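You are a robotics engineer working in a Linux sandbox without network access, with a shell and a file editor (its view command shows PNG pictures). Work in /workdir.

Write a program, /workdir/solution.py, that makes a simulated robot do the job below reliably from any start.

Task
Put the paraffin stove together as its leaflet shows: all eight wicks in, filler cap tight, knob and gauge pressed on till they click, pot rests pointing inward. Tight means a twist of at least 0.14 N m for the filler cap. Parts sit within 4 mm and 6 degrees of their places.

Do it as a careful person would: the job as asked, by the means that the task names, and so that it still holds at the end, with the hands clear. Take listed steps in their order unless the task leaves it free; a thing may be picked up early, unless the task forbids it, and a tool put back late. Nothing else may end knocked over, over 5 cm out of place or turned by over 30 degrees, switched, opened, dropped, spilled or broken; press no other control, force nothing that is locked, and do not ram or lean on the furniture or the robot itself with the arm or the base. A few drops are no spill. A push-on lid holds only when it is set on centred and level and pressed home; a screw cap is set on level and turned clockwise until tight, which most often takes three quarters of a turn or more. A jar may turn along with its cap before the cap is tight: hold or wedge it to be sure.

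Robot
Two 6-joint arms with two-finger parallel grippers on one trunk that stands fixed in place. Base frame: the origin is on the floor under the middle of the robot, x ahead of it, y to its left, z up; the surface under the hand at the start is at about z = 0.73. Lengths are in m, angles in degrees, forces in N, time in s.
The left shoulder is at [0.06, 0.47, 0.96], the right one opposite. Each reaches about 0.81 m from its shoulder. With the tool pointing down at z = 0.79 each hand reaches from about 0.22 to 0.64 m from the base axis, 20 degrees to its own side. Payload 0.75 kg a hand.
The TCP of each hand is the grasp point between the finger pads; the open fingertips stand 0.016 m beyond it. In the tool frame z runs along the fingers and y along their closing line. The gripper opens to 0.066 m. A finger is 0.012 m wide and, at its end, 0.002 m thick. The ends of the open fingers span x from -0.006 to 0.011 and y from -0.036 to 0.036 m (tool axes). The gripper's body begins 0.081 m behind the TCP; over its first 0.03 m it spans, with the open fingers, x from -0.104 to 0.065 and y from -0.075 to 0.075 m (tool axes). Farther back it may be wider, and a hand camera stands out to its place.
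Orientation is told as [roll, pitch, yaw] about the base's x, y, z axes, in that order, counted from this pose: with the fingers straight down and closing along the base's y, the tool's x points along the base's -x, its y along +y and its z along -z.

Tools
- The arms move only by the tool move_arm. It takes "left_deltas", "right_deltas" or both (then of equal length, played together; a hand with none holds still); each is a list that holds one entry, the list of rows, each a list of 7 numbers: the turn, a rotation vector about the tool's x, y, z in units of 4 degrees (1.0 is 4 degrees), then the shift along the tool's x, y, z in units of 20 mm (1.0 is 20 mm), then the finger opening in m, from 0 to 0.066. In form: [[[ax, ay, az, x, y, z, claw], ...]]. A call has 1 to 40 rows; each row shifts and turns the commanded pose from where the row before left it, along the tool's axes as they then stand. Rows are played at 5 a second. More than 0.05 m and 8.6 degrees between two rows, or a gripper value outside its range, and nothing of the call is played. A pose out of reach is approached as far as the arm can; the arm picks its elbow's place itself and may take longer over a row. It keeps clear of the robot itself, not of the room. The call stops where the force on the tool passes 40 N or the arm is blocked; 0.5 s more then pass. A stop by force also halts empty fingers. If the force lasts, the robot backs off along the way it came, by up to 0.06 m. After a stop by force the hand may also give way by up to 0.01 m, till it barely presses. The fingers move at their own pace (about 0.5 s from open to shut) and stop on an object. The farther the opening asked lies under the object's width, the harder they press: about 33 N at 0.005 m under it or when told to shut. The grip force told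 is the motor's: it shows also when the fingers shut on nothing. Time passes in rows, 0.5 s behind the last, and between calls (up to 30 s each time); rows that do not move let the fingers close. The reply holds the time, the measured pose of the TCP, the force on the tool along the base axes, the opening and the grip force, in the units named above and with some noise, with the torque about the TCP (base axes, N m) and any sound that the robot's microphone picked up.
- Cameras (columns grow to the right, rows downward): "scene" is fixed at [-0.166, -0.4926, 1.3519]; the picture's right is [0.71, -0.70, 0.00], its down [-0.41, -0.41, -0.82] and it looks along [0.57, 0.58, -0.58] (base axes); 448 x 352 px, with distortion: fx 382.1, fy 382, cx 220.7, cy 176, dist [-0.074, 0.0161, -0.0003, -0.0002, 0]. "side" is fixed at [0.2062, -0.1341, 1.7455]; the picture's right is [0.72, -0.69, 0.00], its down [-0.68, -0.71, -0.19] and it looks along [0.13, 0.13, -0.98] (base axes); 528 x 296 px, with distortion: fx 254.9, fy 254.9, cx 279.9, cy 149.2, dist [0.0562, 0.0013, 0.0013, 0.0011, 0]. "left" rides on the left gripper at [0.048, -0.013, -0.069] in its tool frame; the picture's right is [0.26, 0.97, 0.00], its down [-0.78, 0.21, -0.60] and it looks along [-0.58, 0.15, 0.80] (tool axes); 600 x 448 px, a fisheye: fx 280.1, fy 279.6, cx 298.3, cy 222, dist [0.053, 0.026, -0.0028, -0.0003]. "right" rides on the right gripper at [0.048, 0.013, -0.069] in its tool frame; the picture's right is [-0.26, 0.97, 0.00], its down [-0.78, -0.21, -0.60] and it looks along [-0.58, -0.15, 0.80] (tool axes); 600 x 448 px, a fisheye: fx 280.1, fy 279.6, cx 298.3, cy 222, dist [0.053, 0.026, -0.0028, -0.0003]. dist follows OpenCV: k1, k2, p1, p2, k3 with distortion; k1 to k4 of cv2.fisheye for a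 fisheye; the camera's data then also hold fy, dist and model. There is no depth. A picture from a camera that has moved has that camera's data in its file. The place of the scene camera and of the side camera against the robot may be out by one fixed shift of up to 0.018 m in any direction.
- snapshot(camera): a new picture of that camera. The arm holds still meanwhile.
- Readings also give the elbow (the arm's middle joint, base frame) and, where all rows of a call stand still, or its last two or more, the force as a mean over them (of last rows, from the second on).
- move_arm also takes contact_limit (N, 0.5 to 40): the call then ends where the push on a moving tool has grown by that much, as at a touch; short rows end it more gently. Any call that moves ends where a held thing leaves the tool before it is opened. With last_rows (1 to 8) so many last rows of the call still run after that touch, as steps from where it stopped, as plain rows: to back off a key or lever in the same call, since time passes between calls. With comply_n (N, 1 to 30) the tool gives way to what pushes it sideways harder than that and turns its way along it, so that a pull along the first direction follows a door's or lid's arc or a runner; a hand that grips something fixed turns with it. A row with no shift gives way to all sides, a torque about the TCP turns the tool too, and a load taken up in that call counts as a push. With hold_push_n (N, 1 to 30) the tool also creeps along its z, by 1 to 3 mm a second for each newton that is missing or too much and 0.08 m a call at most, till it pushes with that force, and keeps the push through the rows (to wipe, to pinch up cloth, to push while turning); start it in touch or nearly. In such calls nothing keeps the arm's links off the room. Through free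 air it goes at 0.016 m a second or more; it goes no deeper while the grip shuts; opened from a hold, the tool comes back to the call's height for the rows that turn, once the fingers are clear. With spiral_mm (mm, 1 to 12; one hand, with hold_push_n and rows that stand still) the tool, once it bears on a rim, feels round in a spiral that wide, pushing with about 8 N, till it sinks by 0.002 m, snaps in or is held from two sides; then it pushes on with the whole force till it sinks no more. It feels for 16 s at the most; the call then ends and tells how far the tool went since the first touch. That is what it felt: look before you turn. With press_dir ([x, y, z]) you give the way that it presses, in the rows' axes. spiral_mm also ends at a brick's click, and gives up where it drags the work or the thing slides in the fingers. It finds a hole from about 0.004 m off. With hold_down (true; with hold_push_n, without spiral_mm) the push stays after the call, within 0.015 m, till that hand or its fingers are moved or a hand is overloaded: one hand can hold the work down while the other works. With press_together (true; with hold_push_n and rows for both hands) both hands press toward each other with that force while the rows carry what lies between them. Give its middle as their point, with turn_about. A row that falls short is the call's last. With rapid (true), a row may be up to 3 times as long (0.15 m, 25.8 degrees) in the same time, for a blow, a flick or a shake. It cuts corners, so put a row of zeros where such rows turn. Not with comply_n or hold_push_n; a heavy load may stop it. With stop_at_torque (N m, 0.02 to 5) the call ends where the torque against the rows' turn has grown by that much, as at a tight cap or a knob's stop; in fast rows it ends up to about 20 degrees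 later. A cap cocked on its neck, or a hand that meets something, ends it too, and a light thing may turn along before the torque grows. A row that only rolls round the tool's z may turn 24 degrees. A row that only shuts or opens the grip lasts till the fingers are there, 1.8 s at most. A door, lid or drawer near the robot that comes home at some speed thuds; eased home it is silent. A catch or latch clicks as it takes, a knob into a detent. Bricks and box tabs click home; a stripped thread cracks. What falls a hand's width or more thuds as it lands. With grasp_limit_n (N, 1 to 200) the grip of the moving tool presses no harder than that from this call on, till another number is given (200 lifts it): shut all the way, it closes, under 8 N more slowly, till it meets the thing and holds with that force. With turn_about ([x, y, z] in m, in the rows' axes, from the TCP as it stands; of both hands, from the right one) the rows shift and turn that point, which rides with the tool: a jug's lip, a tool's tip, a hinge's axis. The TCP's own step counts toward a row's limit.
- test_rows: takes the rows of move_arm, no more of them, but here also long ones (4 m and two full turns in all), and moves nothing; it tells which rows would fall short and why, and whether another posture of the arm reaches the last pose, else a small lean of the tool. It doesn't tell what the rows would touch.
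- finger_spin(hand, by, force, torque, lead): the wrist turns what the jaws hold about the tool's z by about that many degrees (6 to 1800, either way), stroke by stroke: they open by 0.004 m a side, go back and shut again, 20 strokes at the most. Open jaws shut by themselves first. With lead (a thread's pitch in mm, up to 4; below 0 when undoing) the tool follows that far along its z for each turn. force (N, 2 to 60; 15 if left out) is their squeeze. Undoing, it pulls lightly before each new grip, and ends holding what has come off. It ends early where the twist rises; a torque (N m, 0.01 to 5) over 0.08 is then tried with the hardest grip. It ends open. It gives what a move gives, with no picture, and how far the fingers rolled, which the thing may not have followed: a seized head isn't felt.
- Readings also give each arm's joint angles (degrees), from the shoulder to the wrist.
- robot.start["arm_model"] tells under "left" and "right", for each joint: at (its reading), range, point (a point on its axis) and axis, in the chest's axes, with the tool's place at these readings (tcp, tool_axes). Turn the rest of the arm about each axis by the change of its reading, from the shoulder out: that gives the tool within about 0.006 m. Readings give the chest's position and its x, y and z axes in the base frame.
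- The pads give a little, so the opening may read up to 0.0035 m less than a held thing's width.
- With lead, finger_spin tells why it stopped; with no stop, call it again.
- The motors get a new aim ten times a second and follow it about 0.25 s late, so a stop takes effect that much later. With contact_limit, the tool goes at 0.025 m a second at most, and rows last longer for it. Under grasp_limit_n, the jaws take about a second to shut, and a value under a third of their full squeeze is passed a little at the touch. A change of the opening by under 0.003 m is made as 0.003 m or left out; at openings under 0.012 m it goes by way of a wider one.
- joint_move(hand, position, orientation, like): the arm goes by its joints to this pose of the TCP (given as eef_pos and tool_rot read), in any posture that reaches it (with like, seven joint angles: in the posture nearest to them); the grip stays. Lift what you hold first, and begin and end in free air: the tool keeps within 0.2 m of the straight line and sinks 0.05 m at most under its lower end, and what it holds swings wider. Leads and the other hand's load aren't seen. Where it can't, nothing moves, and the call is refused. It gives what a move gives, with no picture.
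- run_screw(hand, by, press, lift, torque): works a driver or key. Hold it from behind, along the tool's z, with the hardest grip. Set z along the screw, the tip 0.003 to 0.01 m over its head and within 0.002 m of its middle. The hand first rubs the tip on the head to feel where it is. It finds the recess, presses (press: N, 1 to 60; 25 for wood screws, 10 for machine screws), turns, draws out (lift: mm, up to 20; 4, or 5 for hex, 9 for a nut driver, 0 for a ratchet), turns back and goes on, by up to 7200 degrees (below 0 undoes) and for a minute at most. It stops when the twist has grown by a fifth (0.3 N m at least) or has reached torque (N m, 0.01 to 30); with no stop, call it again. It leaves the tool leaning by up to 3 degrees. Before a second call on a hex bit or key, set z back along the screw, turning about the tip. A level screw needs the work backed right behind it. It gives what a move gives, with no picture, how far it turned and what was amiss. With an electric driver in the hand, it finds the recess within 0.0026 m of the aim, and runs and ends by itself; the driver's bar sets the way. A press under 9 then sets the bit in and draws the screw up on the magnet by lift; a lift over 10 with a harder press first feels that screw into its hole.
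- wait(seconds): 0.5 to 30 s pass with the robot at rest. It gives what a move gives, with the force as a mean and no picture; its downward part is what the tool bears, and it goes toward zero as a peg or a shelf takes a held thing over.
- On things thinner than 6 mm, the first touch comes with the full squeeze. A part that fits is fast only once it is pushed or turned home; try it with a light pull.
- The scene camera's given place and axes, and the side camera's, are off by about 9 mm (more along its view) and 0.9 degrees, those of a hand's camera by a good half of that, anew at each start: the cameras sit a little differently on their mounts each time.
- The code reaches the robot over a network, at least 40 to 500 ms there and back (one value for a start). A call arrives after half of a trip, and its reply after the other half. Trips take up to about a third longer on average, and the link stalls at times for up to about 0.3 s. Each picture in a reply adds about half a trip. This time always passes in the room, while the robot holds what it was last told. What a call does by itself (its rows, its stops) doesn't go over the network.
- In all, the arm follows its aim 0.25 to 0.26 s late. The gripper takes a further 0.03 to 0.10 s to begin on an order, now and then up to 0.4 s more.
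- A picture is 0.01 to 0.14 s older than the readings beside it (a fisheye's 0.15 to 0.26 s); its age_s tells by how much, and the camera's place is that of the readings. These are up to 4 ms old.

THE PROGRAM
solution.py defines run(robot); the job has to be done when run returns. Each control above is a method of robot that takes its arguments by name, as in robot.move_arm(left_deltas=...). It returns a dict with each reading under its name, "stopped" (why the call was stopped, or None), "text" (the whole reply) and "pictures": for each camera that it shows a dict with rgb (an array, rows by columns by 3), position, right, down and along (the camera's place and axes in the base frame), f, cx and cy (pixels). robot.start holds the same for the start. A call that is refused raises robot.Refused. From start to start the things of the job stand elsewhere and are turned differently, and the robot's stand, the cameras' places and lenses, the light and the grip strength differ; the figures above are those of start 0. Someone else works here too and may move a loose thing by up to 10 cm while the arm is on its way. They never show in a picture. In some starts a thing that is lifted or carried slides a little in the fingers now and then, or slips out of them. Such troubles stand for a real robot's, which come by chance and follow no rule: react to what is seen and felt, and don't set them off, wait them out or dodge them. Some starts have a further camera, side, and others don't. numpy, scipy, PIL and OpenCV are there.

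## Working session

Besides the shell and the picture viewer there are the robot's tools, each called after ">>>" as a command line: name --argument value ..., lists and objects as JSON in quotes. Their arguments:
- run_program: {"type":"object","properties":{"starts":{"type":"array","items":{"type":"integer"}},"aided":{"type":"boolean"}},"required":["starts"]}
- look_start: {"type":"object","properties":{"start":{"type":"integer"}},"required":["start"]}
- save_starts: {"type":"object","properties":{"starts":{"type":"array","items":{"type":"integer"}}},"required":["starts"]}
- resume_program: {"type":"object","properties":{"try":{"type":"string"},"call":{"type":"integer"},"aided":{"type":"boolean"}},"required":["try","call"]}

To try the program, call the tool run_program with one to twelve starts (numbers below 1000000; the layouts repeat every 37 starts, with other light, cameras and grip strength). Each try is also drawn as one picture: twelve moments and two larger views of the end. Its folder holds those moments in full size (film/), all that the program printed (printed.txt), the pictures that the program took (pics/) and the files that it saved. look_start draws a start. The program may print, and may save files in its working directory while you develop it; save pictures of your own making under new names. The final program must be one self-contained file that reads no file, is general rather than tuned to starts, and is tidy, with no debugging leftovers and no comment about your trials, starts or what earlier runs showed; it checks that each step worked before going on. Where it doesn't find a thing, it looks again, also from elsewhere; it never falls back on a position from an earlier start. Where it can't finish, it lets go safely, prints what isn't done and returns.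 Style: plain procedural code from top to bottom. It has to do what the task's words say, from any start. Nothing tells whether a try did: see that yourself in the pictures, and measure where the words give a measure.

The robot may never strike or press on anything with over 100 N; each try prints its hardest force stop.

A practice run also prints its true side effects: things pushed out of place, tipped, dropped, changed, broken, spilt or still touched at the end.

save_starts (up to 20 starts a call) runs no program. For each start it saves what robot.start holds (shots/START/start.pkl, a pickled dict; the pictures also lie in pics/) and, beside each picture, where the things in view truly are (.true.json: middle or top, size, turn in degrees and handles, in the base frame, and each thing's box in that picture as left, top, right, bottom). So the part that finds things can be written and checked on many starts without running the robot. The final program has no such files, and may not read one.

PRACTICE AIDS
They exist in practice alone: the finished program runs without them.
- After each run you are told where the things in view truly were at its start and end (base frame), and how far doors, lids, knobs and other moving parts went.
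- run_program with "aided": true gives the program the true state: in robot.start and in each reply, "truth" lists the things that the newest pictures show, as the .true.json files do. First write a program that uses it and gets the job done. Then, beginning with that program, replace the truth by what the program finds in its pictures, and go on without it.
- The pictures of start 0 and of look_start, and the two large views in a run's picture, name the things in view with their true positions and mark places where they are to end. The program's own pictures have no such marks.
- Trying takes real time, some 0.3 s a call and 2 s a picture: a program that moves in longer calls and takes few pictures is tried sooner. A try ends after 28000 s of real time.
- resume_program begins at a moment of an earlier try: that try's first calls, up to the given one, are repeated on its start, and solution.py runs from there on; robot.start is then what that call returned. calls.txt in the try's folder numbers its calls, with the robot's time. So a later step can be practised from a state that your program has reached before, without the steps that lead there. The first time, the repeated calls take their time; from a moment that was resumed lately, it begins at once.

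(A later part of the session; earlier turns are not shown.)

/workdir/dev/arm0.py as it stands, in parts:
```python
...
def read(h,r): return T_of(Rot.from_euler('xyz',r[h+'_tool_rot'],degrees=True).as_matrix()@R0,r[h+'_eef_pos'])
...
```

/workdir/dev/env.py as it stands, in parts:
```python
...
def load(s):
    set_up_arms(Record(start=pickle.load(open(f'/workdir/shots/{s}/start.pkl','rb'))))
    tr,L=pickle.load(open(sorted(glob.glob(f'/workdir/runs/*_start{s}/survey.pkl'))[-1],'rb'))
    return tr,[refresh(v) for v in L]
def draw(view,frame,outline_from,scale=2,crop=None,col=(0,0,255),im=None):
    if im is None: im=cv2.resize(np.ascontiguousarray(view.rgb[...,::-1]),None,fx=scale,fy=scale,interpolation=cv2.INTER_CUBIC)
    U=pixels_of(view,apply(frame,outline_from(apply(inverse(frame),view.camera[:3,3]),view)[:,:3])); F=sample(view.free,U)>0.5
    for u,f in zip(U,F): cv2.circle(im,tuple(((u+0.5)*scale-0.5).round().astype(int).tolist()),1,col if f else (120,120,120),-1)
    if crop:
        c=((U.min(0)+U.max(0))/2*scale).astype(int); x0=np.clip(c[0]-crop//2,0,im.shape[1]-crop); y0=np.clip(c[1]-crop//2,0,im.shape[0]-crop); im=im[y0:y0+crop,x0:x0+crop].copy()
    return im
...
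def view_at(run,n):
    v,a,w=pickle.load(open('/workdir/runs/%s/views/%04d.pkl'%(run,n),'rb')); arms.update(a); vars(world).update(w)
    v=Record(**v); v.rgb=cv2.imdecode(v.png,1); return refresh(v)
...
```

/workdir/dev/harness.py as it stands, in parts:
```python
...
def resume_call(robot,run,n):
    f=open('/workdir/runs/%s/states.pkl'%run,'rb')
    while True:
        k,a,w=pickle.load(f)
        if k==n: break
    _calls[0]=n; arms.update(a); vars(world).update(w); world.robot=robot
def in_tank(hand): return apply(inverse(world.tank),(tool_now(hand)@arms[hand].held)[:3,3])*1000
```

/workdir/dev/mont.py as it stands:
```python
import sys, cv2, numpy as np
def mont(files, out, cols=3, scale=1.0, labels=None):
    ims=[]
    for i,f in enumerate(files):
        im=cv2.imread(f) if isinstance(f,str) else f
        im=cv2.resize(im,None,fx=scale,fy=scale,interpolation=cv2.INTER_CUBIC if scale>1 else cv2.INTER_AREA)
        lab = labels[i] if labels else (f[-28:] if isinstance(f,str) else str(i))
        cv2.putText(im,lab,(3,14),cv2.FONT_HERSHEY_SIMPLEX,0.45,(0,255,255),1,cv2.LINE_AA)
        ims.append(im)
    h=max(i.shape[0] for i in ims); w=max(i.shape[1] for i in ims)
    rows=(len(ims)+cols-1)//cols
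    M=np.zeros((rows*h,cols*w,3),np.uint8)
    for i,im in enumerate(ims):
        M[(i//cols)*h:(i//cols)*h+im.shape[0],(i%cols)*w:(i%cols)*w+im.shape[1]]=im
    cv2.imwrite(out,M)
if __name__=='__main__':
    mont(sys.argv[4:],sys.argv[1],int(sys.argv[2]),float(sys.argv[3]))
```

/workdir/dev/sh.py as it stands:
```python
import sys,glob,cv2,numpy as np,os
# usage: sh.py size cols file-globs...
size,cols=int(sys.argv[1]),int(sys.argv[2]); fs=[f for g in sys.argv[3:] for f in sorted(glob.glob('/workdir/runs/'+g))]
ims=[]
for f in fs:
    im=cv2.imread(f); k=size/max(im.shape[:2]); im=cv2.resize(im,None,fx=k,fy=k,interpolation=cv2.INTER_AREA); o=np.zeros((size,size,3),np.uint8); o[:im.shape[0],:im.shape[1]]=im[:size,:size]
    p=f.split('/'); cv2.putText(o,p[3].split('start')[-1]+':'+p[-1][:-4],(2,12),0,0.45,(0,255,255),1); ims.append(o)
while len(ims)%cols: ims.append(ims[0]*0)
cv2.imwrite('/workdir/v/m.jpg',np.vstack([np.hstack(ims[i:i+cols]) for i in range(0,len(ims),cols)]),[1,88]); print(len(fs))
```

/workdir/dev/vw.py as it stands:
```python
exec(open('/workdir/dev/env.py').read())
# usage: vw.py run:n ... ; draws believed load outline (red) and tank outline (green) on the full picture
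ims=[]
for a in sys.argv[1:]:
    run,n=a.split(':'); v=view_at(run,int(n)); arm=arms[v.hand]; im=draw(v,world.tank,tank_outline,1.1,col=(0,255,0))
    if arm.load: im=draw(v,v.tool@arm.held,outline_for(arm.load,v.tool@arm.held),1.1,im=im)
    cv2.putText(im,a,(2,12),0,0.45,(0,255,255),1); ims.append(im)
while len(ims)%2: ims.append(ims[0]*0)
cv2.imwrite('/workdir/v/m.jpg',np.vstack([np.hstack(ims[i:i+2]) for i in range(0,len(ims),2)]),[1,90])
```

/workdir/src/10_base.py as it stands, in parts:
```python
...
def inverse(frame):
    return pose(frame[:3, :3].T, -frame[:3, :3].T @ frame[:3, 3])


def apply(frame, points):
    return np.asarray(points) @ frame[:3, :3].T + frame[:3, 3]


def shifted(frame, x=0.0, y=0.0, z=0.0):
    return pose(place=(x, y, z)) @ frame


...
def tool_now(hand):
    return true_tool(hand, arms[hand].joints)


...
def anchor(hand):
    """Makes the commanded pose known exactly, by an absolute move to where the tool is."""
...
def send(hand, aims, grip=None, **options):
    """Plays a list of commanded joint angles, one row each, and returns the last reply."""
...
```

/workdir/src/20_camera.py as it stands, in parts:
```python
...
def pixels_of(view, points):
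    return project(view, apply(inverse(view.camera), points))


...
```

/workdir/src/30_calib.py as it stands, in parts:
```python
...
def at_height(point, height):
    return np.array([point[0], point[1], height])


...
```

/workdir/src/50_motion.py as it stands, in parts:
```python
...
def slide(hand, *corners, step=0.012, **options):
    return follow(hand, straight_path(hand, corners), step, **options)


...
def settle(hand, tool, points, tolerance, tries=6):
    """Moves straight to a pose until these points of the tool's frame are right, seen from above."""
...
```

```bash
cd /workdir; grep -v "settle\|File\|\^\^" runs/028_start2/log.txt | cut -c1-170 | tail -42; echo; grep -v "settle\|File\|\^\^" runs/028_start7/log.txt | cut -c1-150 | head -95
```

```text
        1.96164314]), array([ 1.59873527, -2.17419857,  0.71385326])) (array([ 1.44006919, -0.22294367,  0.67563036, -3.89235579, -1.26563286,
       -5.86705778]), array([-1.5987359 ,  2.17420664, -0.6085521 ]))
  57 [[-0.2 -2.5 -0.5 -0.2  0.1 -0.4] [ 0.1 -0.4 -0.   0.1  0.  -0.2]] [[-0.  -2.6 -0.4 -0.2 -0.2 -0.1] [ 0.  -0.4  0.   0.2 -0.  -0.3]]
  57 haul [0.562 0.058 0.562 0.058 0.394 0.032]
  57 hop cap left cost 4.2 [0.    0.    0.009] lean 0 from [0.313 0.047] to [0.313 0.243] goal [0.313 0.243]
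  59    part cap 1.00/36 [-0.    -0.    -0.     0.72   0.478 -0.03 ] 
  61    at grasp [-0.2 -0.1  0.4 -0.6  0.4 -1.5]
  62    width 0.0308 force 32.6
  63    lifted, width 0.0308
  66    load cap 0.96/24 [-0.2 -1.  -0.   0.5  0.2 -0.1] 
  69    in: high 0.8 [-0.081  0.06 ] [-3.1  2.1  7.5]
  72    part cap 0.92/33 [ 0.    -0.    -0.     0.63  -0.331  0.034] 
  72 hop gauge left cost 4.0 [0.    0.    0.011] lean 0 from [0.412 0.03 ] to [0.31  0.179] goal [0.31  0.179]
  74    part gauge 0.79/37 [ 0.    -0.     0.     0.301  0.946 -0.146] 
  76    at grasp [ 0.2 -0.3  0.2 -1.  -1.6 -2.7]
  77    width 0.0254 force 33.3
  78    lifted, width 0.0254
  81    load gauge 0.65/22 [-0.38   0.76   0.009 -0.21  -0.22  -0.15 ] 
  83    in: high -0.3 [-0.784  0.22 ] [-1.7  2.3  6.5]
  86    part gauge 0.77/36 [ 0.    -0.     0.    -0.217 -0.195 -0.108] 
  86 pull left [0.562 0.058] [-0.084 -0.013] [0.    0.084 0.067] lean 8
  88    tank 0.72/123 [0.026 0.443 0.554 0.257]
  92    pulled [-81.6  -5.7   0.3] [ 8.6 -4.5 -6.6] 0.0172
  96    tank 0.66/123 [-0.2 -1.1  0.2  0.3]
  96 pull left [0.485 0.059] [-0.046 -0.013] [0.    0.084 0.067] lean 0
  98    tank 0.71/115 [-0.225  0.052  0.394  0.232]
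 102    pulled [-44.3  -7.4   0.1] [ 8.6 -3.9 -6.3] 0.0172
 106    tank 0.76/140 [0.469 0.183 0.778 0.312]
 106 pull left [0.44  0.055] [-0.046 -0.023] [0.    0.084 0.067] lean 0
 108    tank 0.73/119 [ 0.022 -0.009  0.066  0.229]
 112    pulled [-46.1 -20.3   0.3] [ 5.1 -2.6 -7.8] 0.0172
 116    tank 0.77/144 [-0.666 -0.891 -0.072  0.207]
 116 hop cap left cost 4.3 [0.    0.    0.009] lean 0 from [0.314 0.242] to [0.45  0.118] goal [0.45  0.118]
 118    part cap 0.31/11 [ 0.  -0.  -0.   6.3 -9.1  0. ] 
 118 Traceback (most recent call last):
    try: exec(open('/workdir/dev/main.py').read(),globals()); main(robot)
    mount(part)
    if hop(part, way) and way.station is way.goal:
    pick(part, way.hand, way.hold)
    raise Trouble("the %s is not where it was" % part.kind)
harness.Trouble: the cap is not where it was


   1    anchor [-0.025  0.251  0.054  0.044 -0.025 -0.031]
   2    anchor [ 0.014  0.077  0.169 -0.012 -0.105  0.014]
  57 calibration [1.4 1.4 1.  0.9 1.2 1.8 1.2 1.3 1.4 1.9 1.2 2.5 1.  1.3 1.5 2.7 1.4] (array([-1.01585433, -0.10679634, -0.49509693,  2.97385158,  1.
        1.39297084]), array([ 3.00843925,  0.74886123, -1.48615403])) (array([ 0.51421447, -0.22073577,  0.05068804, -1.46063292, -0.79982594,
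       -0.47264996]), array([-3.00843917, -0.74886161, -2.80271015]))
  57 [[-0.2 -2.5 -0.1 -0.1 -0.2 -0.5] [ 0.1 -0.5 -0.   0.2  0.  -0.2]] [[-0.1 -2.4 -0.2 -0.3  0.  -0.1] [ 0.1 -0.5 -0.2  0.1 -0.1 -0.2]]
  57 haul [ 0.533 -0.     0.533 -0.     0.354  0.023]
  57 hop gauge right cost 4.1 [0.    0.    0.011] lean 0 from [0.258 0.054] to [ 0.258 -0.199] goal [ 0.258 -0.199]
  59    part gauge 0.77/36 [-0.    -0.     0.    -0.612  0.262 -0.101] 
  61    at grasp [ 0.1 -0.1 -0.3  0.1 -0.  -2.1]
  62    width 0.0251 force 33.1
  63    lifted, width 0.0251
  66    load gauge 0.68/21 [ 1.4  1.2  0.  -0.3  1.   0.9] 
  68    in: high 0.0 [-0.332  0.585] [-2.3 -3.9  8.8]
  71    part gauge 0.72/34 [-0.    -0.     0.     0.267  0.525 -0.167] 
  71 hop knob left cost 4.3 [0.    0.    0.011] lean 0 from [0.315 0.035] to [0.329 0.282] goal [0.329 0.282]
  74    part knob 0.94/34 [-0.  -0.   0.   0.7  1.7 -0.1] 
  76    at grasp [-0.2  0.6 -0.1  1.9  0.4  1.2]
  77    width 0.0274 force 32.8
  78    lifted, width 0.0274
  81    load knob 0.91/21 [ 0.6 -1.3  0.   0.2  0.3 -1. ] 
  83    in: high 0.4 [-1.4  0.7] [-4.9  4.2  9.8]
  86    part knob 0.94/34 [ 0.  -0.  -0.  -1.4 -0.7 -0. ] 
  86 pull left [ 0.533 -0.   ] [-0.06   0.008] [-0.    -0.084  0.067] lean 16
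  88    tank 0.61/124 [-0.096 -0.372 -0.166  0.604]
  93    pulled [-59.2  14.3  -0.4] [ 7.5 -6.3  0. ] 0.017
  97    tank 0.63/137 [ 0.203 -0.982 -0.709  0.356]
  97 pull left [0.478 0.017] [-0.062  0.003] [-0.    -0.084  0.067] lean 0
  99    tank 0.68/128 [-0.062  0.105  0.119  0.455]
 103    pulled [-59.5   9.4   1.6] [ 7.8 -4.3 -5.7] 0.017
 107    tank 0.67/137 [0.098 0.989 0.361 0.23 ]
 107 pull left [0.416 0.029] [-0.062 -0.006] [-0.    -0.084  0.067] lean 0
 109    tank 0.67/126 [-0.024 -0.176  0.204  0.339]
 113    pulled [-59.8  -0.4   0.1] [ 7.  -4.1 -6.9] 0.017
 117    tank 0.70/141 [ 0.452 -0.857 -0.372  0.116]
 117 hop cap left cost 5.0 [0.    0.    0.009] lean 10 from [0.261 0.281] to [ 0.294 -0.038] goal [ 0.294 -0.038]
 119    part cap 1.00/28 [-0.    -0.     0.     0.043  0.199 -0.009] 
 121    at grasp [ 0.   0.   0.6 -1.8 -0.2 -1.9]
 122    width 0.0315 force 32.8
 123    lifted, width 0.0315
 126    load cap 0.57/16 [ 3.9 -0.2 -0.1  0.6  1.6 -0.9] 
 126    tank 0.58/74 [ 0.689 -0.396  0.561 -0.588]
 130    in: high 4.2 [ 1.6 -1.8] [ 0.8 -0.6  9.3]
 132    load cap 0.54/15 [ 0.462 -0.377 -0.002  0.121  0.101 -0.052] 
 132    tank 0.55/63 [-0.366  0.802 -0.718  0.221]
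 135    in: high 4.3 [ 0.8 -1.6] [0.  0.  9.3]
 136    in: high 4.3 [ 0.9 -1.9] [ 1.7 -0.7 10.1]
 138    load cap 0.54/14 [ 0.508  0.122  0.005 -0.016  0.067  0.545] 
 138    tank 0.55/64 [ 0.153 -0.126 -0.027  0.153]
 141    in: high 3.3 [-0.367 -0.174] [-1.4  2.9  7.3]
 142    in: high 2.8 [-0.791 -0.113] [-1.   1.6  7.5]
 145    tank 0.60/98 [-0.261 -0.022  0.025 -0.137]
 145    seat cap 0.90/26 [ 0.1 -0.1  0.   0.1 -0.2 -1.6] 
 147    tank 0.53/46 [ 0.258 -0.238  0.346 -0.131]
 151    twist -35 w 0.0307 [0.09, 0.12, 0.09] 
 153    twist 35 w 0.0406 [-0.07, -0.07, -0.04] 
 155    twist -35 w 0.0307 [0.22, 0.11, 0.06] 
 157    twist 35 w 0.0406 [-0.12, -0.09, -0.02] 
 159    twist -34 w 0.0307 [0.37, 0.11, 0.04] 
 161    twist 35 w 0.0406 [-0.14, -0.07, 0.03] 
 163    twist -34 w 0.0309 [0.17, 0.05, 0.07] 
 165    twist 35 w 0.0410 [0.01, -0.04, 0.04] 
 167    twist -35 w 0.0310 [0.46, 0.08, 0.06] 
 169    twist 35 w 0.0411 [-0.06, -0.01, 0.0] 
 171    twist -34 w 0.0314 [0.32, 0.13, 0.03] 
 173    twist 35 w 0.0413 [-0.14, -0.08, -0.02] 
 175    twist -34 w 0.0314 [-0.02, -0.06, 0.0] 
 177    twist 35 w 0.0414 [0.15, 0.02, -0.02] 
 179    twist -34 w 0.0315 [0.43, 0.16, 0.01] 
 181    twist 35 w 0.0414 [0.16, 0.02, -0.05] 
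 183    twist -34 w 0.0317 [0.07, 0.1, 0.02] 
 185    twist 35 w 0.0418 [0.07, 0.02, -0.02] 
 187    twist -34 w 0.0314 [0.32, 0.15, 0.04] 
 189    twist 35 w 0.0414 [-0.11, -0.05, -0.02] 
 191    !!  STOP stopped in row 6 (left hand): the torque grew by the amount asked; the commanded pose is now the measured one
 192    anchor [-0.013 -0.014  0.027  0.    -0.014 -0.013]
 192    twist 11 w 0.0312 [0.2, 0.26, -0.22]  STOP stopped in row 6 (left h
 194    twist 20 w 0.0413 [0.08, 0.07, 0.01] 
 196    twist 16 w 0.0317 [-0.22, -0.3, 0.26] 
 197    twist 13 w 0.0317 [0.14, 0.12, 0.34] 
 198    twist 8 w 0.0315 [-0.11, -0.15, 0.3] 
 199    twist 4 w 0.0314 [-0.1, -0.08, 0.23] 
 200    twist 0 w 0.0309 [0.04, 0.12, 0.19] 
 201    twist -3 w 0.0307 [0.17, -0.05, 0.49] 
 203    twist -0 w 0.0406 [-0.11, -0.02, -0.03] 
 205    tank 0.53/30 [-0.397  0.255 -0.618 -0.135]
 205    seat cap 0.78/28 [-0.2  2.2 -0.  -0.   0.  -0.4] 
 205 hop gauge right cost 4.6 [0.    0.    0.011] lean 0 from [ 0.258 -0.199] to [ 0.429 -0.034] goal [ 0.429 -0.034]
 208    part gauge 0.79/37 [ 0.    -0.     0.     0.48  -0.37  -0.149] 
 210    at grasp [ 0.2  0.  -0.2 -0.5 -1.  -1.6]
 211    width 0.0251 force 33.6
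 212    lifted, width 0.0251
 215    load gauge 0.62/20 [ 0.262  0.189 -0.013  0.473  0.426 -0.057] 
 215    tank 0.55/65 [ 0.014  0.855 -0.289  0.292]
 218    in: high 11.4 [0.9 1.4] [-2.4 -2.5  6.1]
```

```bash
cd /workdir; grep -v "File\|\^\^" runs/028_start7/log.txt | cut -c1-130 | awk '$1>=215' | head -60; python3 dev/sh.py 330 4 '028_start7/show/012[6]*' '028_start7/show/014[57]*' '028_start7/show/02[012]*' ; cp v/m.jpg v/a.jpg; python3 dev/vw.py 028_start2:118 028_start7:215
```

```text
 215    load gauge 0.62/20 [ 0.262  0.189 -0.013  0.473  0.426 -0.057] 
 215    tank 0.55/65 [ 0.014  0.855 -0.289  0.292]
 216    settle 0 [ 1.3  0.1 -0.5]
 217    settle 1 [-0.258 -0.105 -0.113]
 218    in: high 11.4 [0.9 1.4] [-2.4 -2.5  6.1]
 220    load gauge 0.66/21 [ 0.015  0.081 -0.003  0.102 -0.036 -0.16 ] 
 220    tank 0.53/63 [-0.04  -0.024 -0.182  0.506]
 221    settle 0 [0.7 0.4 1.2]
 222    settle 1 [-0.582  0.783 -0.224]
 223    settle 2 [-0.045 -0.9   -0.821]
 224    settle 3 [ 0.9 -0.3  2.2]
 225    settle 4 [-0.3 -0.9 -1.7]
 226    settle 5 [-0.116 -0.111 -0.1  ]
 227    in: high 11.8 [2. 2.] [ 2.1  4.2 13.8]
 229    load gauge 0.66/21 [-0.113  0.132 -0.002  0.042 -0.06  -0.075] 
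 229    tank 0.49/54 [ 0.075  0.084 -0.055  0.209]
 230    settle 0 [-1.6  1.6  0.9]
 231    settle 1 [-0.235  0.918  0.485]
 232    settle 2 [ 0.228 -0.046 -0.091]
 233    in: high 11.6 [2.  1.2] [-1.1  0.1  8.5]
 235    load gauge 0.66/21 [ 0.066  0.242 -0.001 -0.037 -0.017  0.   ] 
 235    tank 0.54/61 [ 0.108 -0.075 -0.003  0.093]
 236    settle 0 [ 0.5 -0.3  1.3]
 237    settle 1 [-0.173 -0.079 -0.14 ]
 238    in: high 10.2 [0.561 0.774] [-5.  -6.   6.3]
 240    load gauge 0.69/22 [ 0.142 -0.129 -0.     0.05   0.049 -0.001] 
 240    tank 0.55/66 [-0.221  0.216  0.123  0.437]
 241    settle 0 [ 0.4 -0.3 -2.4]
 242    settle 1 [-0.5 -0.6 -2.1]
 243    settle 2 [0.253 0.868 0.598]
 244    settle 3 [ 0.372 -0.166 -0.992]
 245    in: high 9.9 [1.7 1.5] [-2.8 -4.6  7.8]
 247    load gauge 0.69/22 [ 0.036  0.095  0.001 -0.055  0.017  0.057] 
 247    tank 0.47/55 [ 0.229  0.109 -0.349  0.359]
 248    settle 0 [-0.8  0.2 -1.1]
 249    settle 1 [-0.34   0.827  0.645]
 250    settle 2 [-0.046 -0.133 -0.251]
 251    in: high 10.9 [0.328 0.197] [-0.7 -1.2 11. ]
 253    load gauge 0.69/22 [ 0.064  0.171  0.001 -0.048  0.042  0.022] 
 253    tank 0.55/66 [ 0.118  0.102 -0.135  0.157]
 254    settle 0 [-0.2  1.6  2.1]
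 255    settle 1 [-0.8 -0.4 -1.1]
 256    settle 2 [0.2 0.5 2.4]
 257    settle 3 [0.56  0.674 0.269]
 258    in: high 11.6 [1.5 0. ] [-5.7 -7.6  5.3]
 260    load gauge 0.69/22 [-0.194 -0.058 -0.002  0.057 -0.09   0.005] 
 260    tank 0.51/57 [ 0.052 -0.255 -0.039  0.054]
 261    settle 0 [-0.471 -0.48   0.933]
 262    settle 1 [-0.137  0.005  0.636]
 263    in: high 11.6 [1.3 1.4] [ 1.6  1.8 13.8]
 264 Traceback (most recent call last):
    try: exec(open('/workdir/dev/main.py').read(),globals()); main(robot)
    mount(part)
    if hop(part, way) and way.station is way.goal:
    right = put(way.hand, way.hold, way.station)
    raise Trouble("the %s does not go in" % part.kind)
harness.Trouble: the gauge does not go in
14
```

View /workdir/v/m.jpg

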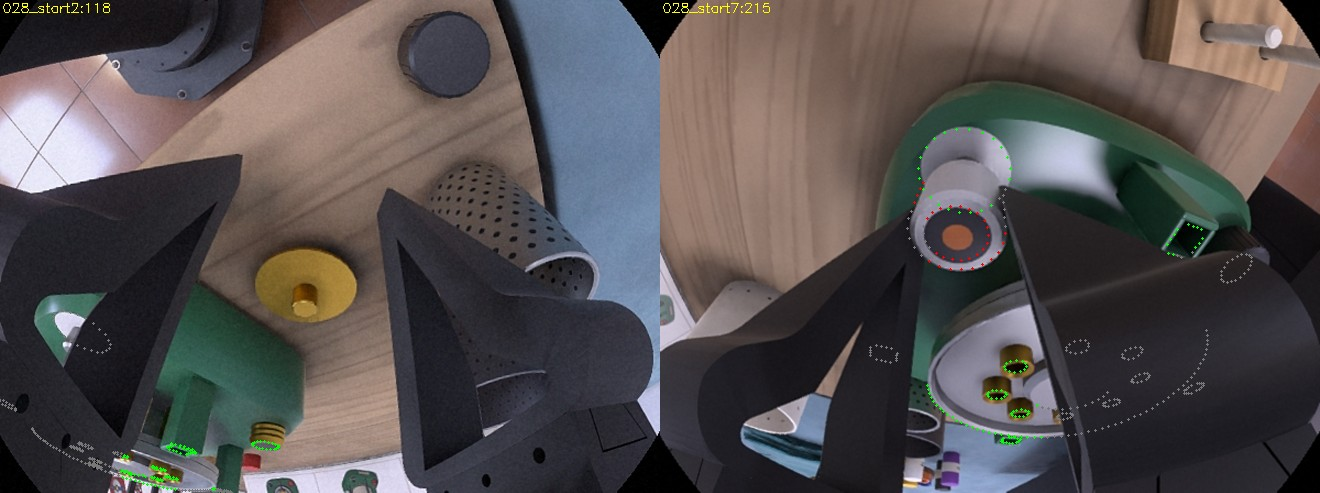

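View /workdir/v/a.jpg

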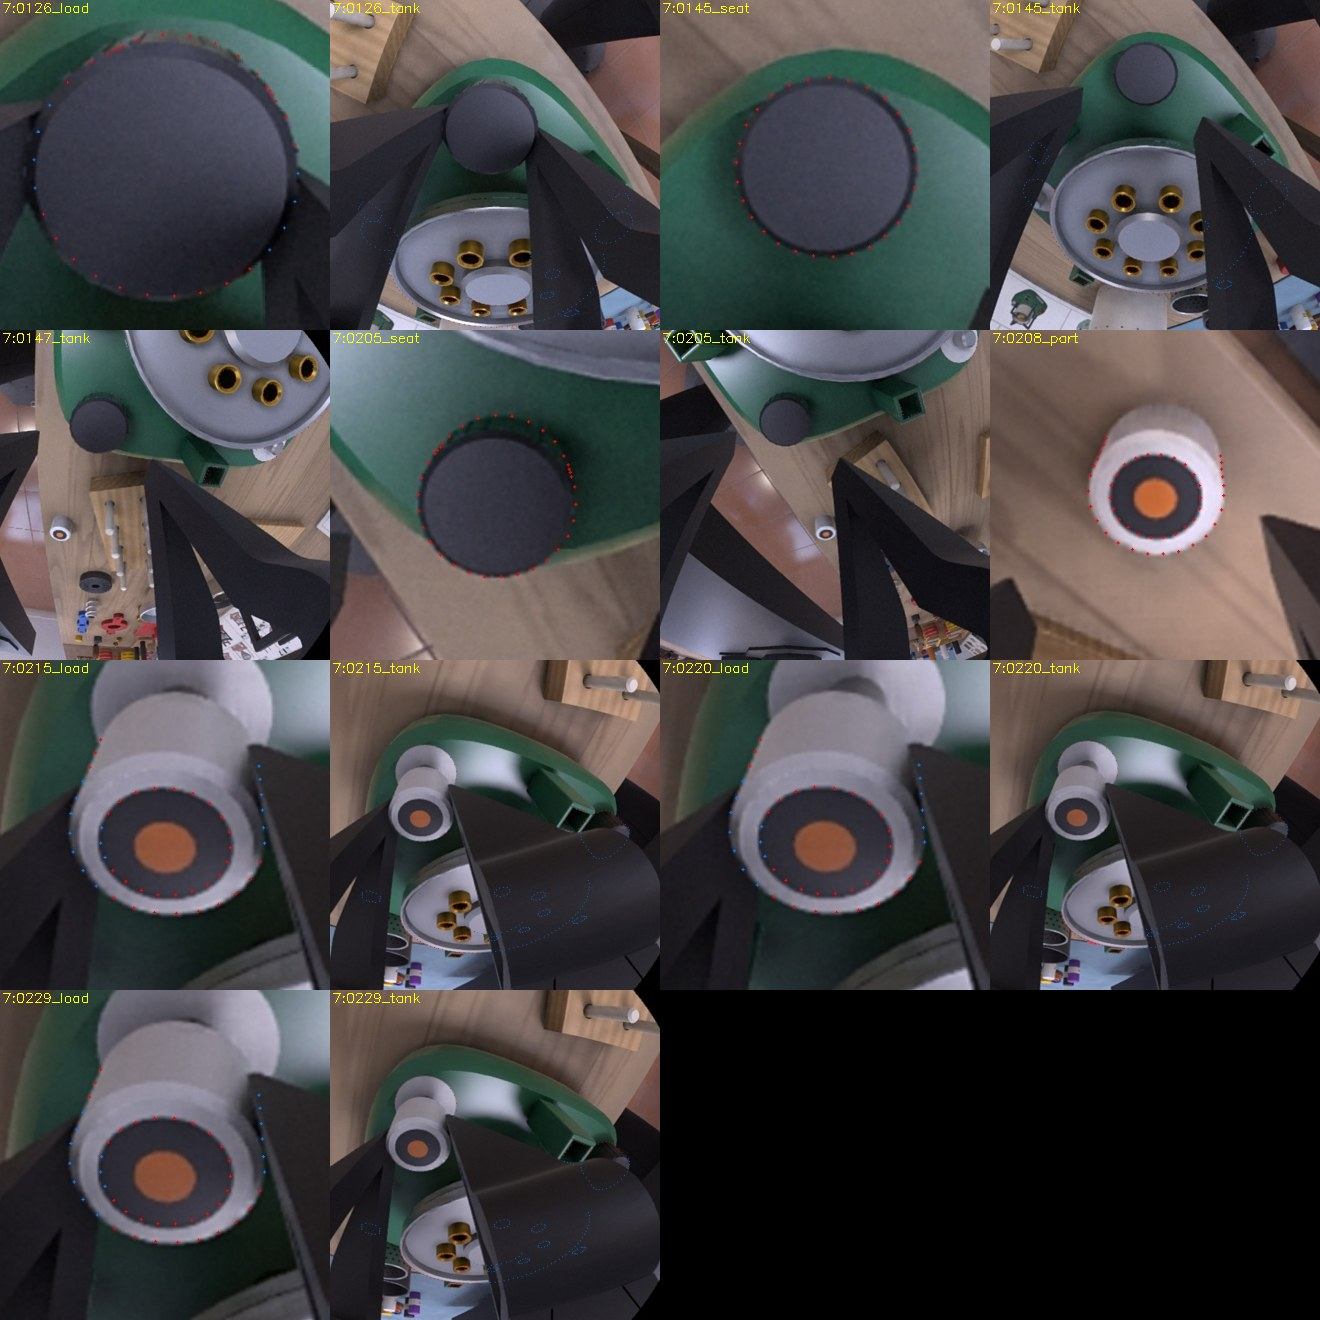

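```bash
cd /workdir; grep -v "File\|\^\^\|settle" runs/021_start2/log.txt | cut -c1-130 | awk '$1>=200' | head -44
```

```text
 201    load 0.65/22 [ 0.077 -0.184 -0.     0.076  0.014  0.01 ]
 201    tank 0.68/94 [-0.162  0.255 -0.061 -0.03 ]
 208    lowered [-0.   1.  -0.8] [-1.1  0.9  3. ] w 0.0254 
 208 dz 0.006 [69.1 67.8 65.2]
 209    lowered [-0.159  0.326  0.06 ] [-3.1  2.2  2. ] w 0.0254 
 209 dz 0.002 [68.4 68.1 62.1]
 210    lowered [-0.349  0.411 -0.705] [-1.2  0.2  2.1] w 0.0254 
 210 dz -0.002 [68.6 68.2 57.3]
 211 f 5 [68.9 68.1 57. ] [ 0.2 -1.7  0.8] 0.0254
 212 f 10 [69.  68.3 56.7] [-1.6  0.2  5.7] 0.0254
 213 f 15 [69.1 68.3 56.5] [ 2.5 -2.7 12.3] 0.0254
 214 f 20 [69.1 68.4 56.4] [ 0.2 -0.9 15. ] 0.0254
 215 f 25 [69.  68.4 56.1] [ 1.8 -2.9 19.8] 0.0254
 216    !! heard: snap
 216 f 30 [68.9 68.6 55.2] [ 3.3 -6.1 22.7] 0.0254
 217 [69.  68.5 55.8]
 220    tank 0.68/119 [-0.101  0.462  0.123  0.166]
 220    gauge 0.54/22 [ 0.   0.   0.  -1.6 -0.7 -0.1]
 220 0.7659574468085106 36 [68.2 68.6 55.9]
 220 knob right 6.032854996839637 50.0
 223    knob 0.86/31 [ 0.    -0.     0.    -0.456 -0.287 -0.274]
 227    at grasp [-0.4  0.3  0.3  1.2  2.  -1.7]
 228    width 0.0277 force 32.7
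 229    lifted, width 0.0277
 230    load 0.92/23 [ 0.1 -1.9 -0.  -0.1  0.3  0. ]
 232    load 0.96/23 [-0.099 -0.672 -0.    -0.235  0.028  0.011]
 232    tank 0.48/59 [ 0.8 -1.4  0.8  0.4]
 237    lowered [0.2 0.1 2.7] [-0.2  0.   1.2] w 0.0277 
 237 dz 0.006 [-67.9 -68.3  68.7]
 238    lowered [-0.419 -0.503  0.742] [-3.8 -2.9  2.2] w 0.0277 
 238 dz 0.002 [-68.5 -67.5  62.7]
 239    lowered [-0.3 -0.3  1.3] [-1.9 -2.4  2.9] w 0.0277 
 239 dz -0.002 [-68.3 -67.6  59.3]
 240 f 5 [-68.5 -67.4  58.9] [3.7 3.4 1.8] 0.0277
 241 f 10 [-68.7 -67.4  58. ] [6.2 5.9 5.9] 0.0277
 242 f 15 [-69.1 -67.4  57.6] [ 7.6  5.6 12.7] 0.0277
 243 f 20 [-69.  -67.3  57.8] [ 9.7 10.4 14.4] 0.0277
 244 f 25 [-69.  -67.3  57.7] [10.3  9.3 18. ] 0.0277
 245    !! heard: snap
 245 f 30 [-69.6 -67.3  56.6] [12.6 13.8 21.5] 0.0277
 246 [-69.8 -67.3  56.8]
 249    tank 0.57/63 [-0.3 -1.1 -0.   0.4]
 249    knob 0.39/7 [-0.   0.   0.  -7.9  0.2 -0.4]
 249 0.5277777777777778 19 [-68.  -67.5  56.9]
```

```bash
cd /workdir; cat > /tmp/a.py <<'E'
exec(open('/workdir/dev/env.py').read())
ims=[]
def sp(eye,view): return np.concatenate([arc(at_height(GAUGE_SPINDLE,z),r,'any',24) for z,r in ((0.056,0.0173),(0.068,0.0035))])
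for run,n in (('028_start7',220),('028_start7',240),('028_start7',109),('021_start2',201)):
    v=view_at(run,n); arm=arms[v.hand]
    im=draw(v,world.tank,sp,6,col=(0,200,0))
    if arm.load:
        g=v.tool@arm.held; im=draw(v,g,lambda e,v:np.concatenate([arc([0,0,0],0.0122,'any',30),arc([0,0,0.022],0.0086,'any',30)]),6,im=im)
        print(n,apply(inverse(world.tank),g[:3,3])*1000,np.degrees(np.arccos(g[2,2])))
    c=(pixels_of(v,apply(world.tank,GAUGE_SPINDLE))*6).astype(int); x0=max(c[0]-330,0); y0=max(c[1]-270,0); ims.append(im[y0:y0+660,x0:x0+660])
cv2.imwrite('/workdir/v/m.jpg',np.vstack([np.hstack(ims[:2]),np.hstack(ims[2:])]),[1,90])
E
python3 /tmp/a.py
```

```text
220 [66.86 69.12 78.67] 0.03933199288541117
240 [66.58 69.03 76.86] 0.11556608108830235
201 [66.56 63.54 83.18] 0.7316874957035431
```

View /workdir/v/m.jpg

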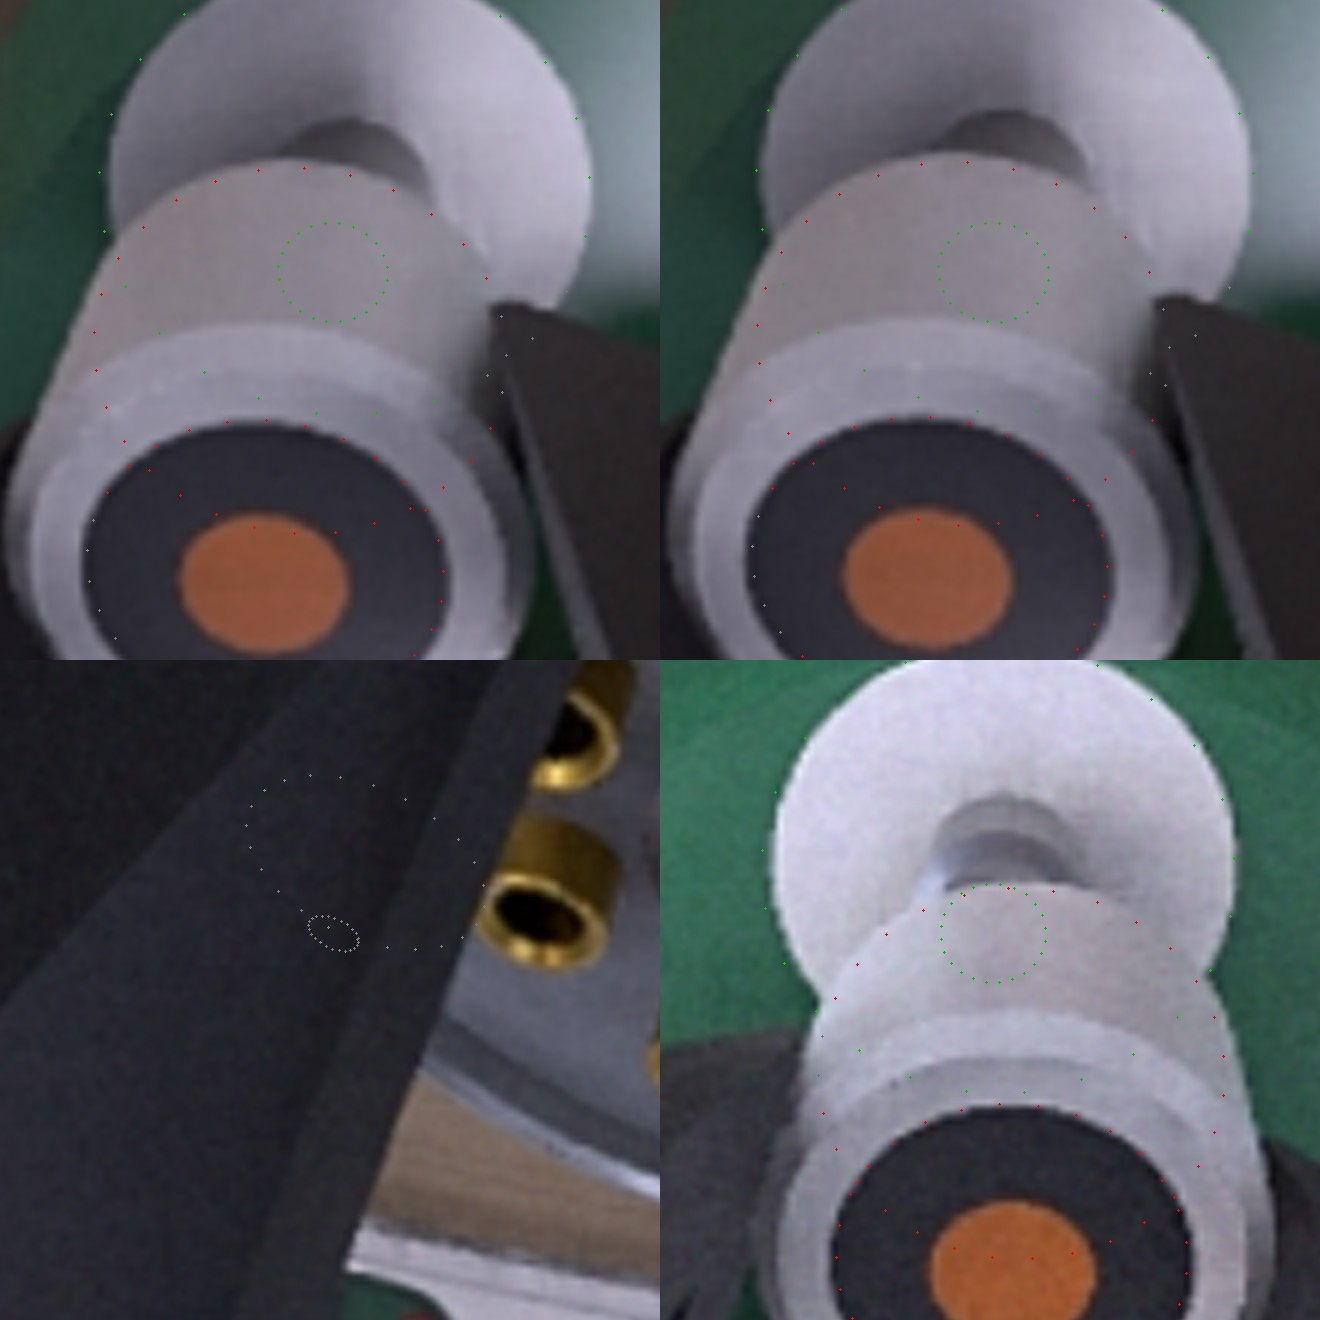

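```bash
cd /workdir; cat > /tmp/a.py <<'E'
exec(open('/workdir/dev/env.py').read())
f=open('/workdir/runs/028_start7/states.pkl','rb'); prev=None
while True:
    try: k,A,w=pickle.load(f)
    except EOFError: break
    a=A['right']
    if 212<k<246 and prev is not None:
        J=[0,1,2,3,4]; print(k,'dq',(a.joints-prev.joints)[J].round(2),'daim',(a.aim-prev.aim)[J].round(2),'aim-q',(a.aim-a.joints)[J].round(2),'lag2,3',a.lag[:,1:3].T.ravel().round(2))
    prev=a
print(prev.joints)
E
python3 /tmp/a.py
```

```text
213 dq [ -3.59  32.91 -76.73   0.58  43.63] daim [ -3.63  34.55 -76.81   0.21  43.38] aim-q [-0.11 -0.62 -0.46  0.24  0.2 ] lag2,3 [-2.72 -0.8  -0.48  0.13]
214 dq [ 0.13  0.73  0.26  0.04 -0.89] daim [ 0.31  0.63  0.42  0.06 -1.08] aim-q [ 0.07 -0.71 -0.3   0.26  0.01] lag2,3 [-2.72 -0.61 -0.48 -0.14]
216 dq [-0.22  0.1   0.58  0.07 -1.12] daim [-0.4  -0.32  1.25  0.14 -1.31] aim-q [-0.12 -1.13  0.37  0.34 -0.18] lag2,3 [-2.72 -0.55 -0.48 -0.21]
217 dq [ 0.12 -0.51  0.91 -0.03 -0.5 ] daim [ 0.25 -2.41  0.26  0.06 -0.12] aim-q [ 0.01 -3.03 -0.28  0.42  0.21] lag2,3 [-2.72 -0.71 -0.48  0.05]
218 dq [-0.05  0.31  0.28  0.17 -1.06] daim [-0.23  3.04  0.67  0.07 -1.5 ] aim-q [-0.16 -0.3   0.11  0.33 -0.24] lag2,3 [-2.65 -0.71 -0.48 -0.1 ]
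219 dq [-0.01 -0.03 -2.14 -0.05  2.7 ] daim [ 0.13 -2.9  -1.93 -0.06  2.51] aim-q [-0.02 -3.17  0.32  0.31 -0.43] lag2,3 [-2.65 -0.71 -0.48 -0.1 ]
221 dq [-0.01 -0.04  1.1   0.01 -1.07] daim [-0.15  1.97  1.34  0.14 -1.03] aim-q [-0.16 -1.15  0.56  0.44 -0.4 ] lag2,3 [-2.67 -0.71 -0.18 -0.1 ]
222 dq [ 0.03 -0.04  0.36  0.22 -0.28] daim [ 0.09 -2.2   0.29  0.05 -0.21] aim-q [-0.1  -3.31  0.49  0.27 -0.34] lag2,3 [-2.67 -0.8  -0.18  0.2 ]
223 dq [-0.14 -0.37  0.84 -0.03 -0.56] daim [-0.1  -0.08  0.13 -0.17 -0.09] aim-q [-0.06 -3.01 -0.22  0.12  0.14] lag2,3 [-2.75 -0.8  -0.18  0.33]
224 dq [-0.02  0.03 -0.64 -0.03  0.51] daim [ 0.2   2.18 -0.51  0.04  0.25] aim-q [ 0.16 -0.86 -0.09  0.2  -0.13] lag2,3 [-2.66 -0.8  -0.18  0.08]
225 dq [ 0.06  0.14  0.49 -0.03 -0.41] daim [ 0.05  0.08  0.26 -0.   -0.08] aim-q [ 0.14 -0.93 -0.31  0.23  0.2 ] lag2,3 [-2.66 -0.73 -0.14  0.08]
226 dq [ 0.06 -0.13 -0.06 -0.06 -0.  ] daim [ 0.02 -1.08 -0.22  0.    0.02] aim-q [ 0.1  -1.87 -0.47  0.29  0.22] lag2,3 [-2.66 -0.71 -0.14 -0.09]
227 dq [-0.02  0.43 -0.03  0.   -1.01] daim [-0.12  1.88  0.86  0.   -1.51] aim-q [ 0.01 -0.41  0.42  0.29 -0.27] lag2,3 [-2.66 -0.71 -0.29 -0.09]
228 dq [ 0.04 -0.01 -1.12 -0.04  1.98] daim [ 0.13 -2.85 -1.84 -0.    2.33] aim-q [ 0.1  -3.25 -0.3   0.33  0.08] lag2,3 [-2.66 -0.71 -0.29 -0.09]
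230 dq [ 0.24 -0.09  0.32  0.39 -0.36] daim [ 0.08  2.28  0.56  0.24 -0.43] aim-q [-0.06 -0.87 -0.06  0.18  0.02] lag2,3 [-2.71 -0.71 -0.29 -0.09]
231 dq [-0.13  0.02  0.04 -0.03 -0.15] daim [-0.22  0.03 -0.09 -0.16  0.  ] aim-q [-0.14 -0.86 -0.19  0.05  0.17] lag2,3 [-2.71 -0.68 -0.29 -0.08]
232 dq [-0.02 -0.02  0.16 -0.19 -0.06] daim [-0.01 -1.12  0.   -0.05  0.02] aim-q [-0.13 -1.96 -0.35  0.2   0.26] lag2,3 [-2.71 -0.66 -0.29 -0.08]
233 dq [-0.02  0.18  0.48 -0.09 -1.26] daim [ 0.08  1.93  0.93  0.09 -1.65] aim-q [-0.03 -0.21  0.1   0.38 -0.13] lag2,3 [-2.71 -0.66 -0.29 -0.08]
234 dq [-0.23 -0.32 -0.78  0.08  2.02] daim [-0.23 -3.12 -1.54  0.06  2.27] aim-q [-0.03 -3.01 -0.66  0.35  0.13] lag2,3 [-2.71 -0.66 -0.29 -0.08]
236 dq [-0.19 -0.29  0.86  0.2  -0.95] daim [-0.22  1.9   1.57  0.26 -1.21] aim-q [-0.07 -0.82  0.04  0.4  -0.14] lag2,3 [-2.64 -0.66 -0.46 -0.08]
237 dq [ 0.01  0.09  0.11  0.13 -0.13] daim [ 0.06  0.03  0.05  0.05 -0.08] aim-q [-0.02 -0.88 -0.01  0.32 -0.09] lag2,3 [-2.64 -0.63 -0.46 -0.03]
238 dq [ 0.01  0.6  -0.05 -0.03 -0.64] daim [ 0.    0.79  0.82 -0.1  -1.63] aim-q [-0.03 -0.68  0.86  0.25 -1.08] lag2,3 [-2.64 -0.64 -0.46 -0.02]
239 dq [ 0.15 -0.28 -1.54  0.09  1.78] daim [ 0.24 -2.82 -2.27 -0.01  2.61] aim-q [ 0.06 -3.22  0.13  0.16 -0.25] lag2,3 [-2.64 -0.64 -0.46 -0.02]
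241 dq [ 0.13 -0.48  2.34 -0.47 -1.7 ] daim [ 0.08  1.5   2.46 -0.26 -1.58] aim-q [ 0.02 -1.24  0.25  0.37 -0.13] lag2,3 [-2.69 -0.64 -0.2  -0.02]
242 dq [-0.04 -0.23  0.39  0.23 -0.14] daim [-0.13 -2.28  0.12  0.18 -0.  ] aim-q [-0.07 -3.29 -0.02  0.32  0.01] lag2,3 [-2.69 -0.81 -0.2   0.1 ]
243 dq [ 0.05 -0.19 -0.16 -0.03 -0.06] daim [ 0.06 -0.07 -0.3  -0.05  0.  ] aim-q [-0.06 -3.17 -0.15  0.31  0.07] lag2,3 [-2.76 -0.81 -0.2   0.05]
244 dq [-0.04 -0.08  0.46 -0.09 -0.36] daim [-0.05  1.1   0.13 -0.    0.03] aim-q [-0.08 -2.   -0.49  0.4   0.46] lag2,3 [-2.74 -0.81 -0.18  0.05]
245 dq [-0.01  0.34  0.34  0.04 -1.21] daim [ 0.05  1.95  0.95  0.04 -1.77] aim-q [-0.02 -0.38  0.12  0.41 -0.1 ] lag2,3 [-2.74 -0.81 -0.18  0.05]
[ 48.82  52.95  47.52   1.97  79.01 -72.14]
```

```bash
cd /workdir; cat > dev/main.py <<'E'
def main(robot):
    resume_call(robot,'028_start7',217); hand='right'; arm=arms[hand]
    for k in range(4):
        tool=tool_now(hand); LOG(in_tank(hand))
        r=send(hand,[arm.aim]*3,hold_push_n=12,spiral_mm=4,press_dir=(tool[:3,:3].T@[0,0,-1]).tolist())
        LOG(in_tank(hand),arm.force,r['clock'],[l for l in r['text'].split('\n') if not l.startswith(('left','right_','chest'))]); anchor(hand)
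        up=shifted(tool,*np.array([[1.5,0],[0,-2],[-2,1.5],[0,0]][k])/1000)
        slide(hand,shifted(tool_now(hand),z=0.006),up,step=0.006,free=False); settle(hand,up,[arm.held[:3,3]],0.001)
E
```

```text
(no output)
```

>>> resume_program --try "028_start7" --call 217

```text
start 7: the program ran to its end; ended at 636 s after 34 calls; force stops 0; side effects: ps gauge is still touched; picture: runs/029_start7/film.png
truly, at the start (base frame, m): stove tank middle [0.533, 0.001, 0.78], turned -93.0 degrees; stove wick middle [0.313, -0.135, 0.767], turned 17.0 degrees; stove wick middle [0.347, -0.124, 0.767], turned 17.0 degrees; stove wick middle [0.323, -0.169, 0.767], turned 17.0 degrees; stove wick middle [0.358, -0.159, 0.767], turned 17.0 degrees; stove wick middle [0.334, -0.204, 0.767], turned 17.0 degrees; stove wick middle [0.368, -0.193, 0.767], turned 17.0 degrees; stove wick middle [0.345, -0.238, 0.767], turned 17.0 degrees; stove wick middle [0.379, -0.228, 0.767], turned 17.0 degrees; inner sleeve middle [0.422, 0.161, 0.767], turned 3.0 degrees; outer sleeve middle [0.421, 0.258, 0.764], turned -15.0 degrees; heat shield middle [0.572, 0.196, 0.774], turned -78.0 degrees; flame spreader middle [0.292, 0.203, 0.743], turned -3.0 degrees; pot rest middle [0.504, -0.207, 0.819], turned -90.0 degrees; pot rest middle [0.546, -0.207, 0.819], turned -90.0 degrees; pot rest middle [0.588, -0.207, 0.819], turned -90.0 degrees
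truly, at the end (base frame, m): stove tank middle [0.357, 0.033, 0.782], turned -91.0 degrees; stove wick middle [0.313, -0.135, 0.767], turned 17.0 degrees; stove wick middle [0.347, -0.124, 0.767], turned 17.0 degrees; stove wick middle [0.323, -0.169, 0.767], turned 17.0 degrees; stove wick middle [0.358, -0.159, 0.767], turned 17.0 degrees; stove wick middle [0.334, -0.204, 0.767], turned 17.0 degrees; stove wick middle [0.368, -0.193, 0.767], turned 17.0 degrees; stove wick middle [0.345, -0.238, 0.767], turned 17.0 degrees; stove wick middle [0.379, -0.228, 0.767], turned 17.0 degrees; inner sleeve middle [0.423, 0.169, 0.767], turned 2.0 degrees; outer sleeve middle [0.421, 0.258, 0.764], turned -15.0 degrees; heat shield middle [0.572, 0.196, 0.774], turned -78.0 degrees; flame spreader middle [0.292, 0.203, 0.743], turned -3.0 degrees; pot rest middle [0.504, -0.207, 0.819], turned -90.0 degrees; pot rest middle [0.546, -0.207, 0.819], turned -90.0 degrees; pot rest middle [0.588, -0.207, 0.819], turned -90.0 degrees
calls 251 clock 636.1 cpu 0
```

```bash
cd /workdir; grep -v settle runs/029_start7/log.txt | cut -c1-420
```

```text
 217 [68.1 67.7 71.9]
 218    !!  STOP stopped in row 3 (right hand): it sank and bears again, or is held from two sides; the commanded pose is now the measured one
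 219    anchor [-0.007 -0.035  0.029  0.     0.006 -0.007]
 219 [68.2 68.  57. ] [-1.6 -0.6  6.2] 542.9 ['clock: 542.9', "right joints allow a turn about the tool's z of: [240.0, -100.0]", 'the right tool went since the first touch: [-0.0024, -0.0039, -0.0112]', 'stopped in row 3 (right hand): it sank and bears again, or is held from two sides; the commanded pose is now the measured one']
 220    anchor [ 0.     0.008  0.005  0.    -0.013 -0.   ]
 224 [67.6 68.9 73.7]
 225    !! heard: snap STOP stopped in row 3 (right hand): it sank and bears again, or is held from two sides; the commanded pose is now the measured one
 226    anchor [-0.009  0.02  -0.039  0.005  0.022 -0.11 ]
 226 [68.6 68.1 55.5] [-0.4 -0.2  7.5] 562.0 ['clock: 562.0', "right joints allow a turn about the tool's z of: [240.0, -100.0]", 'the right tool went since the first touch: [-0.0037, -0.0042, -0.0122]', 'heard: snap', 'stopped in row 3 (right hand): it sank and bears again, or is held from two sides; the commanded pose is now the measured one']
 227    anchor [ 0.008 -0.017  0.033 -0.    -0.017  0.007]
 234 [69.4 67.5 70.2]
 235 [71.4 79.2 54.9] [-8.8 -9.3 11. ] 599.2 ['clock: 599.2', "right joints allow a turn about the tool's z of: [250.0, -100.0]", 'the right tool went since the first touch: [-0.001, -0.0078, -0.0016]']
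 236    anchor [-0.006  0.046 -0.094  0.021  0.142  0.087]
 241 [68.6 65.  69. ]
 242    !!  STOP stopped in row 3 (right hand): it sank and bears again, or is held from two sides; the commanded pose is now the measured one
 243    anchor [-0.006 -0.032  0.064 -0.002 -0.037  0.093]
 243 [56.8 76.4 55.1] [-1.3 -1.6  9.3] 618.2 ['clock: 618.2', "right joints allow a turn about the tool's z of: [240.0, -100.0]", 'the right tool went since the first touch: [0.0029, -0.0001, -0.0065]', 'stopped in row 3 (right hand): it sank and bears again, or is held from two sides; the commanded pose is now the measured one']
 244    anchor [0. 0. 0. 0. 0. 0.]
```

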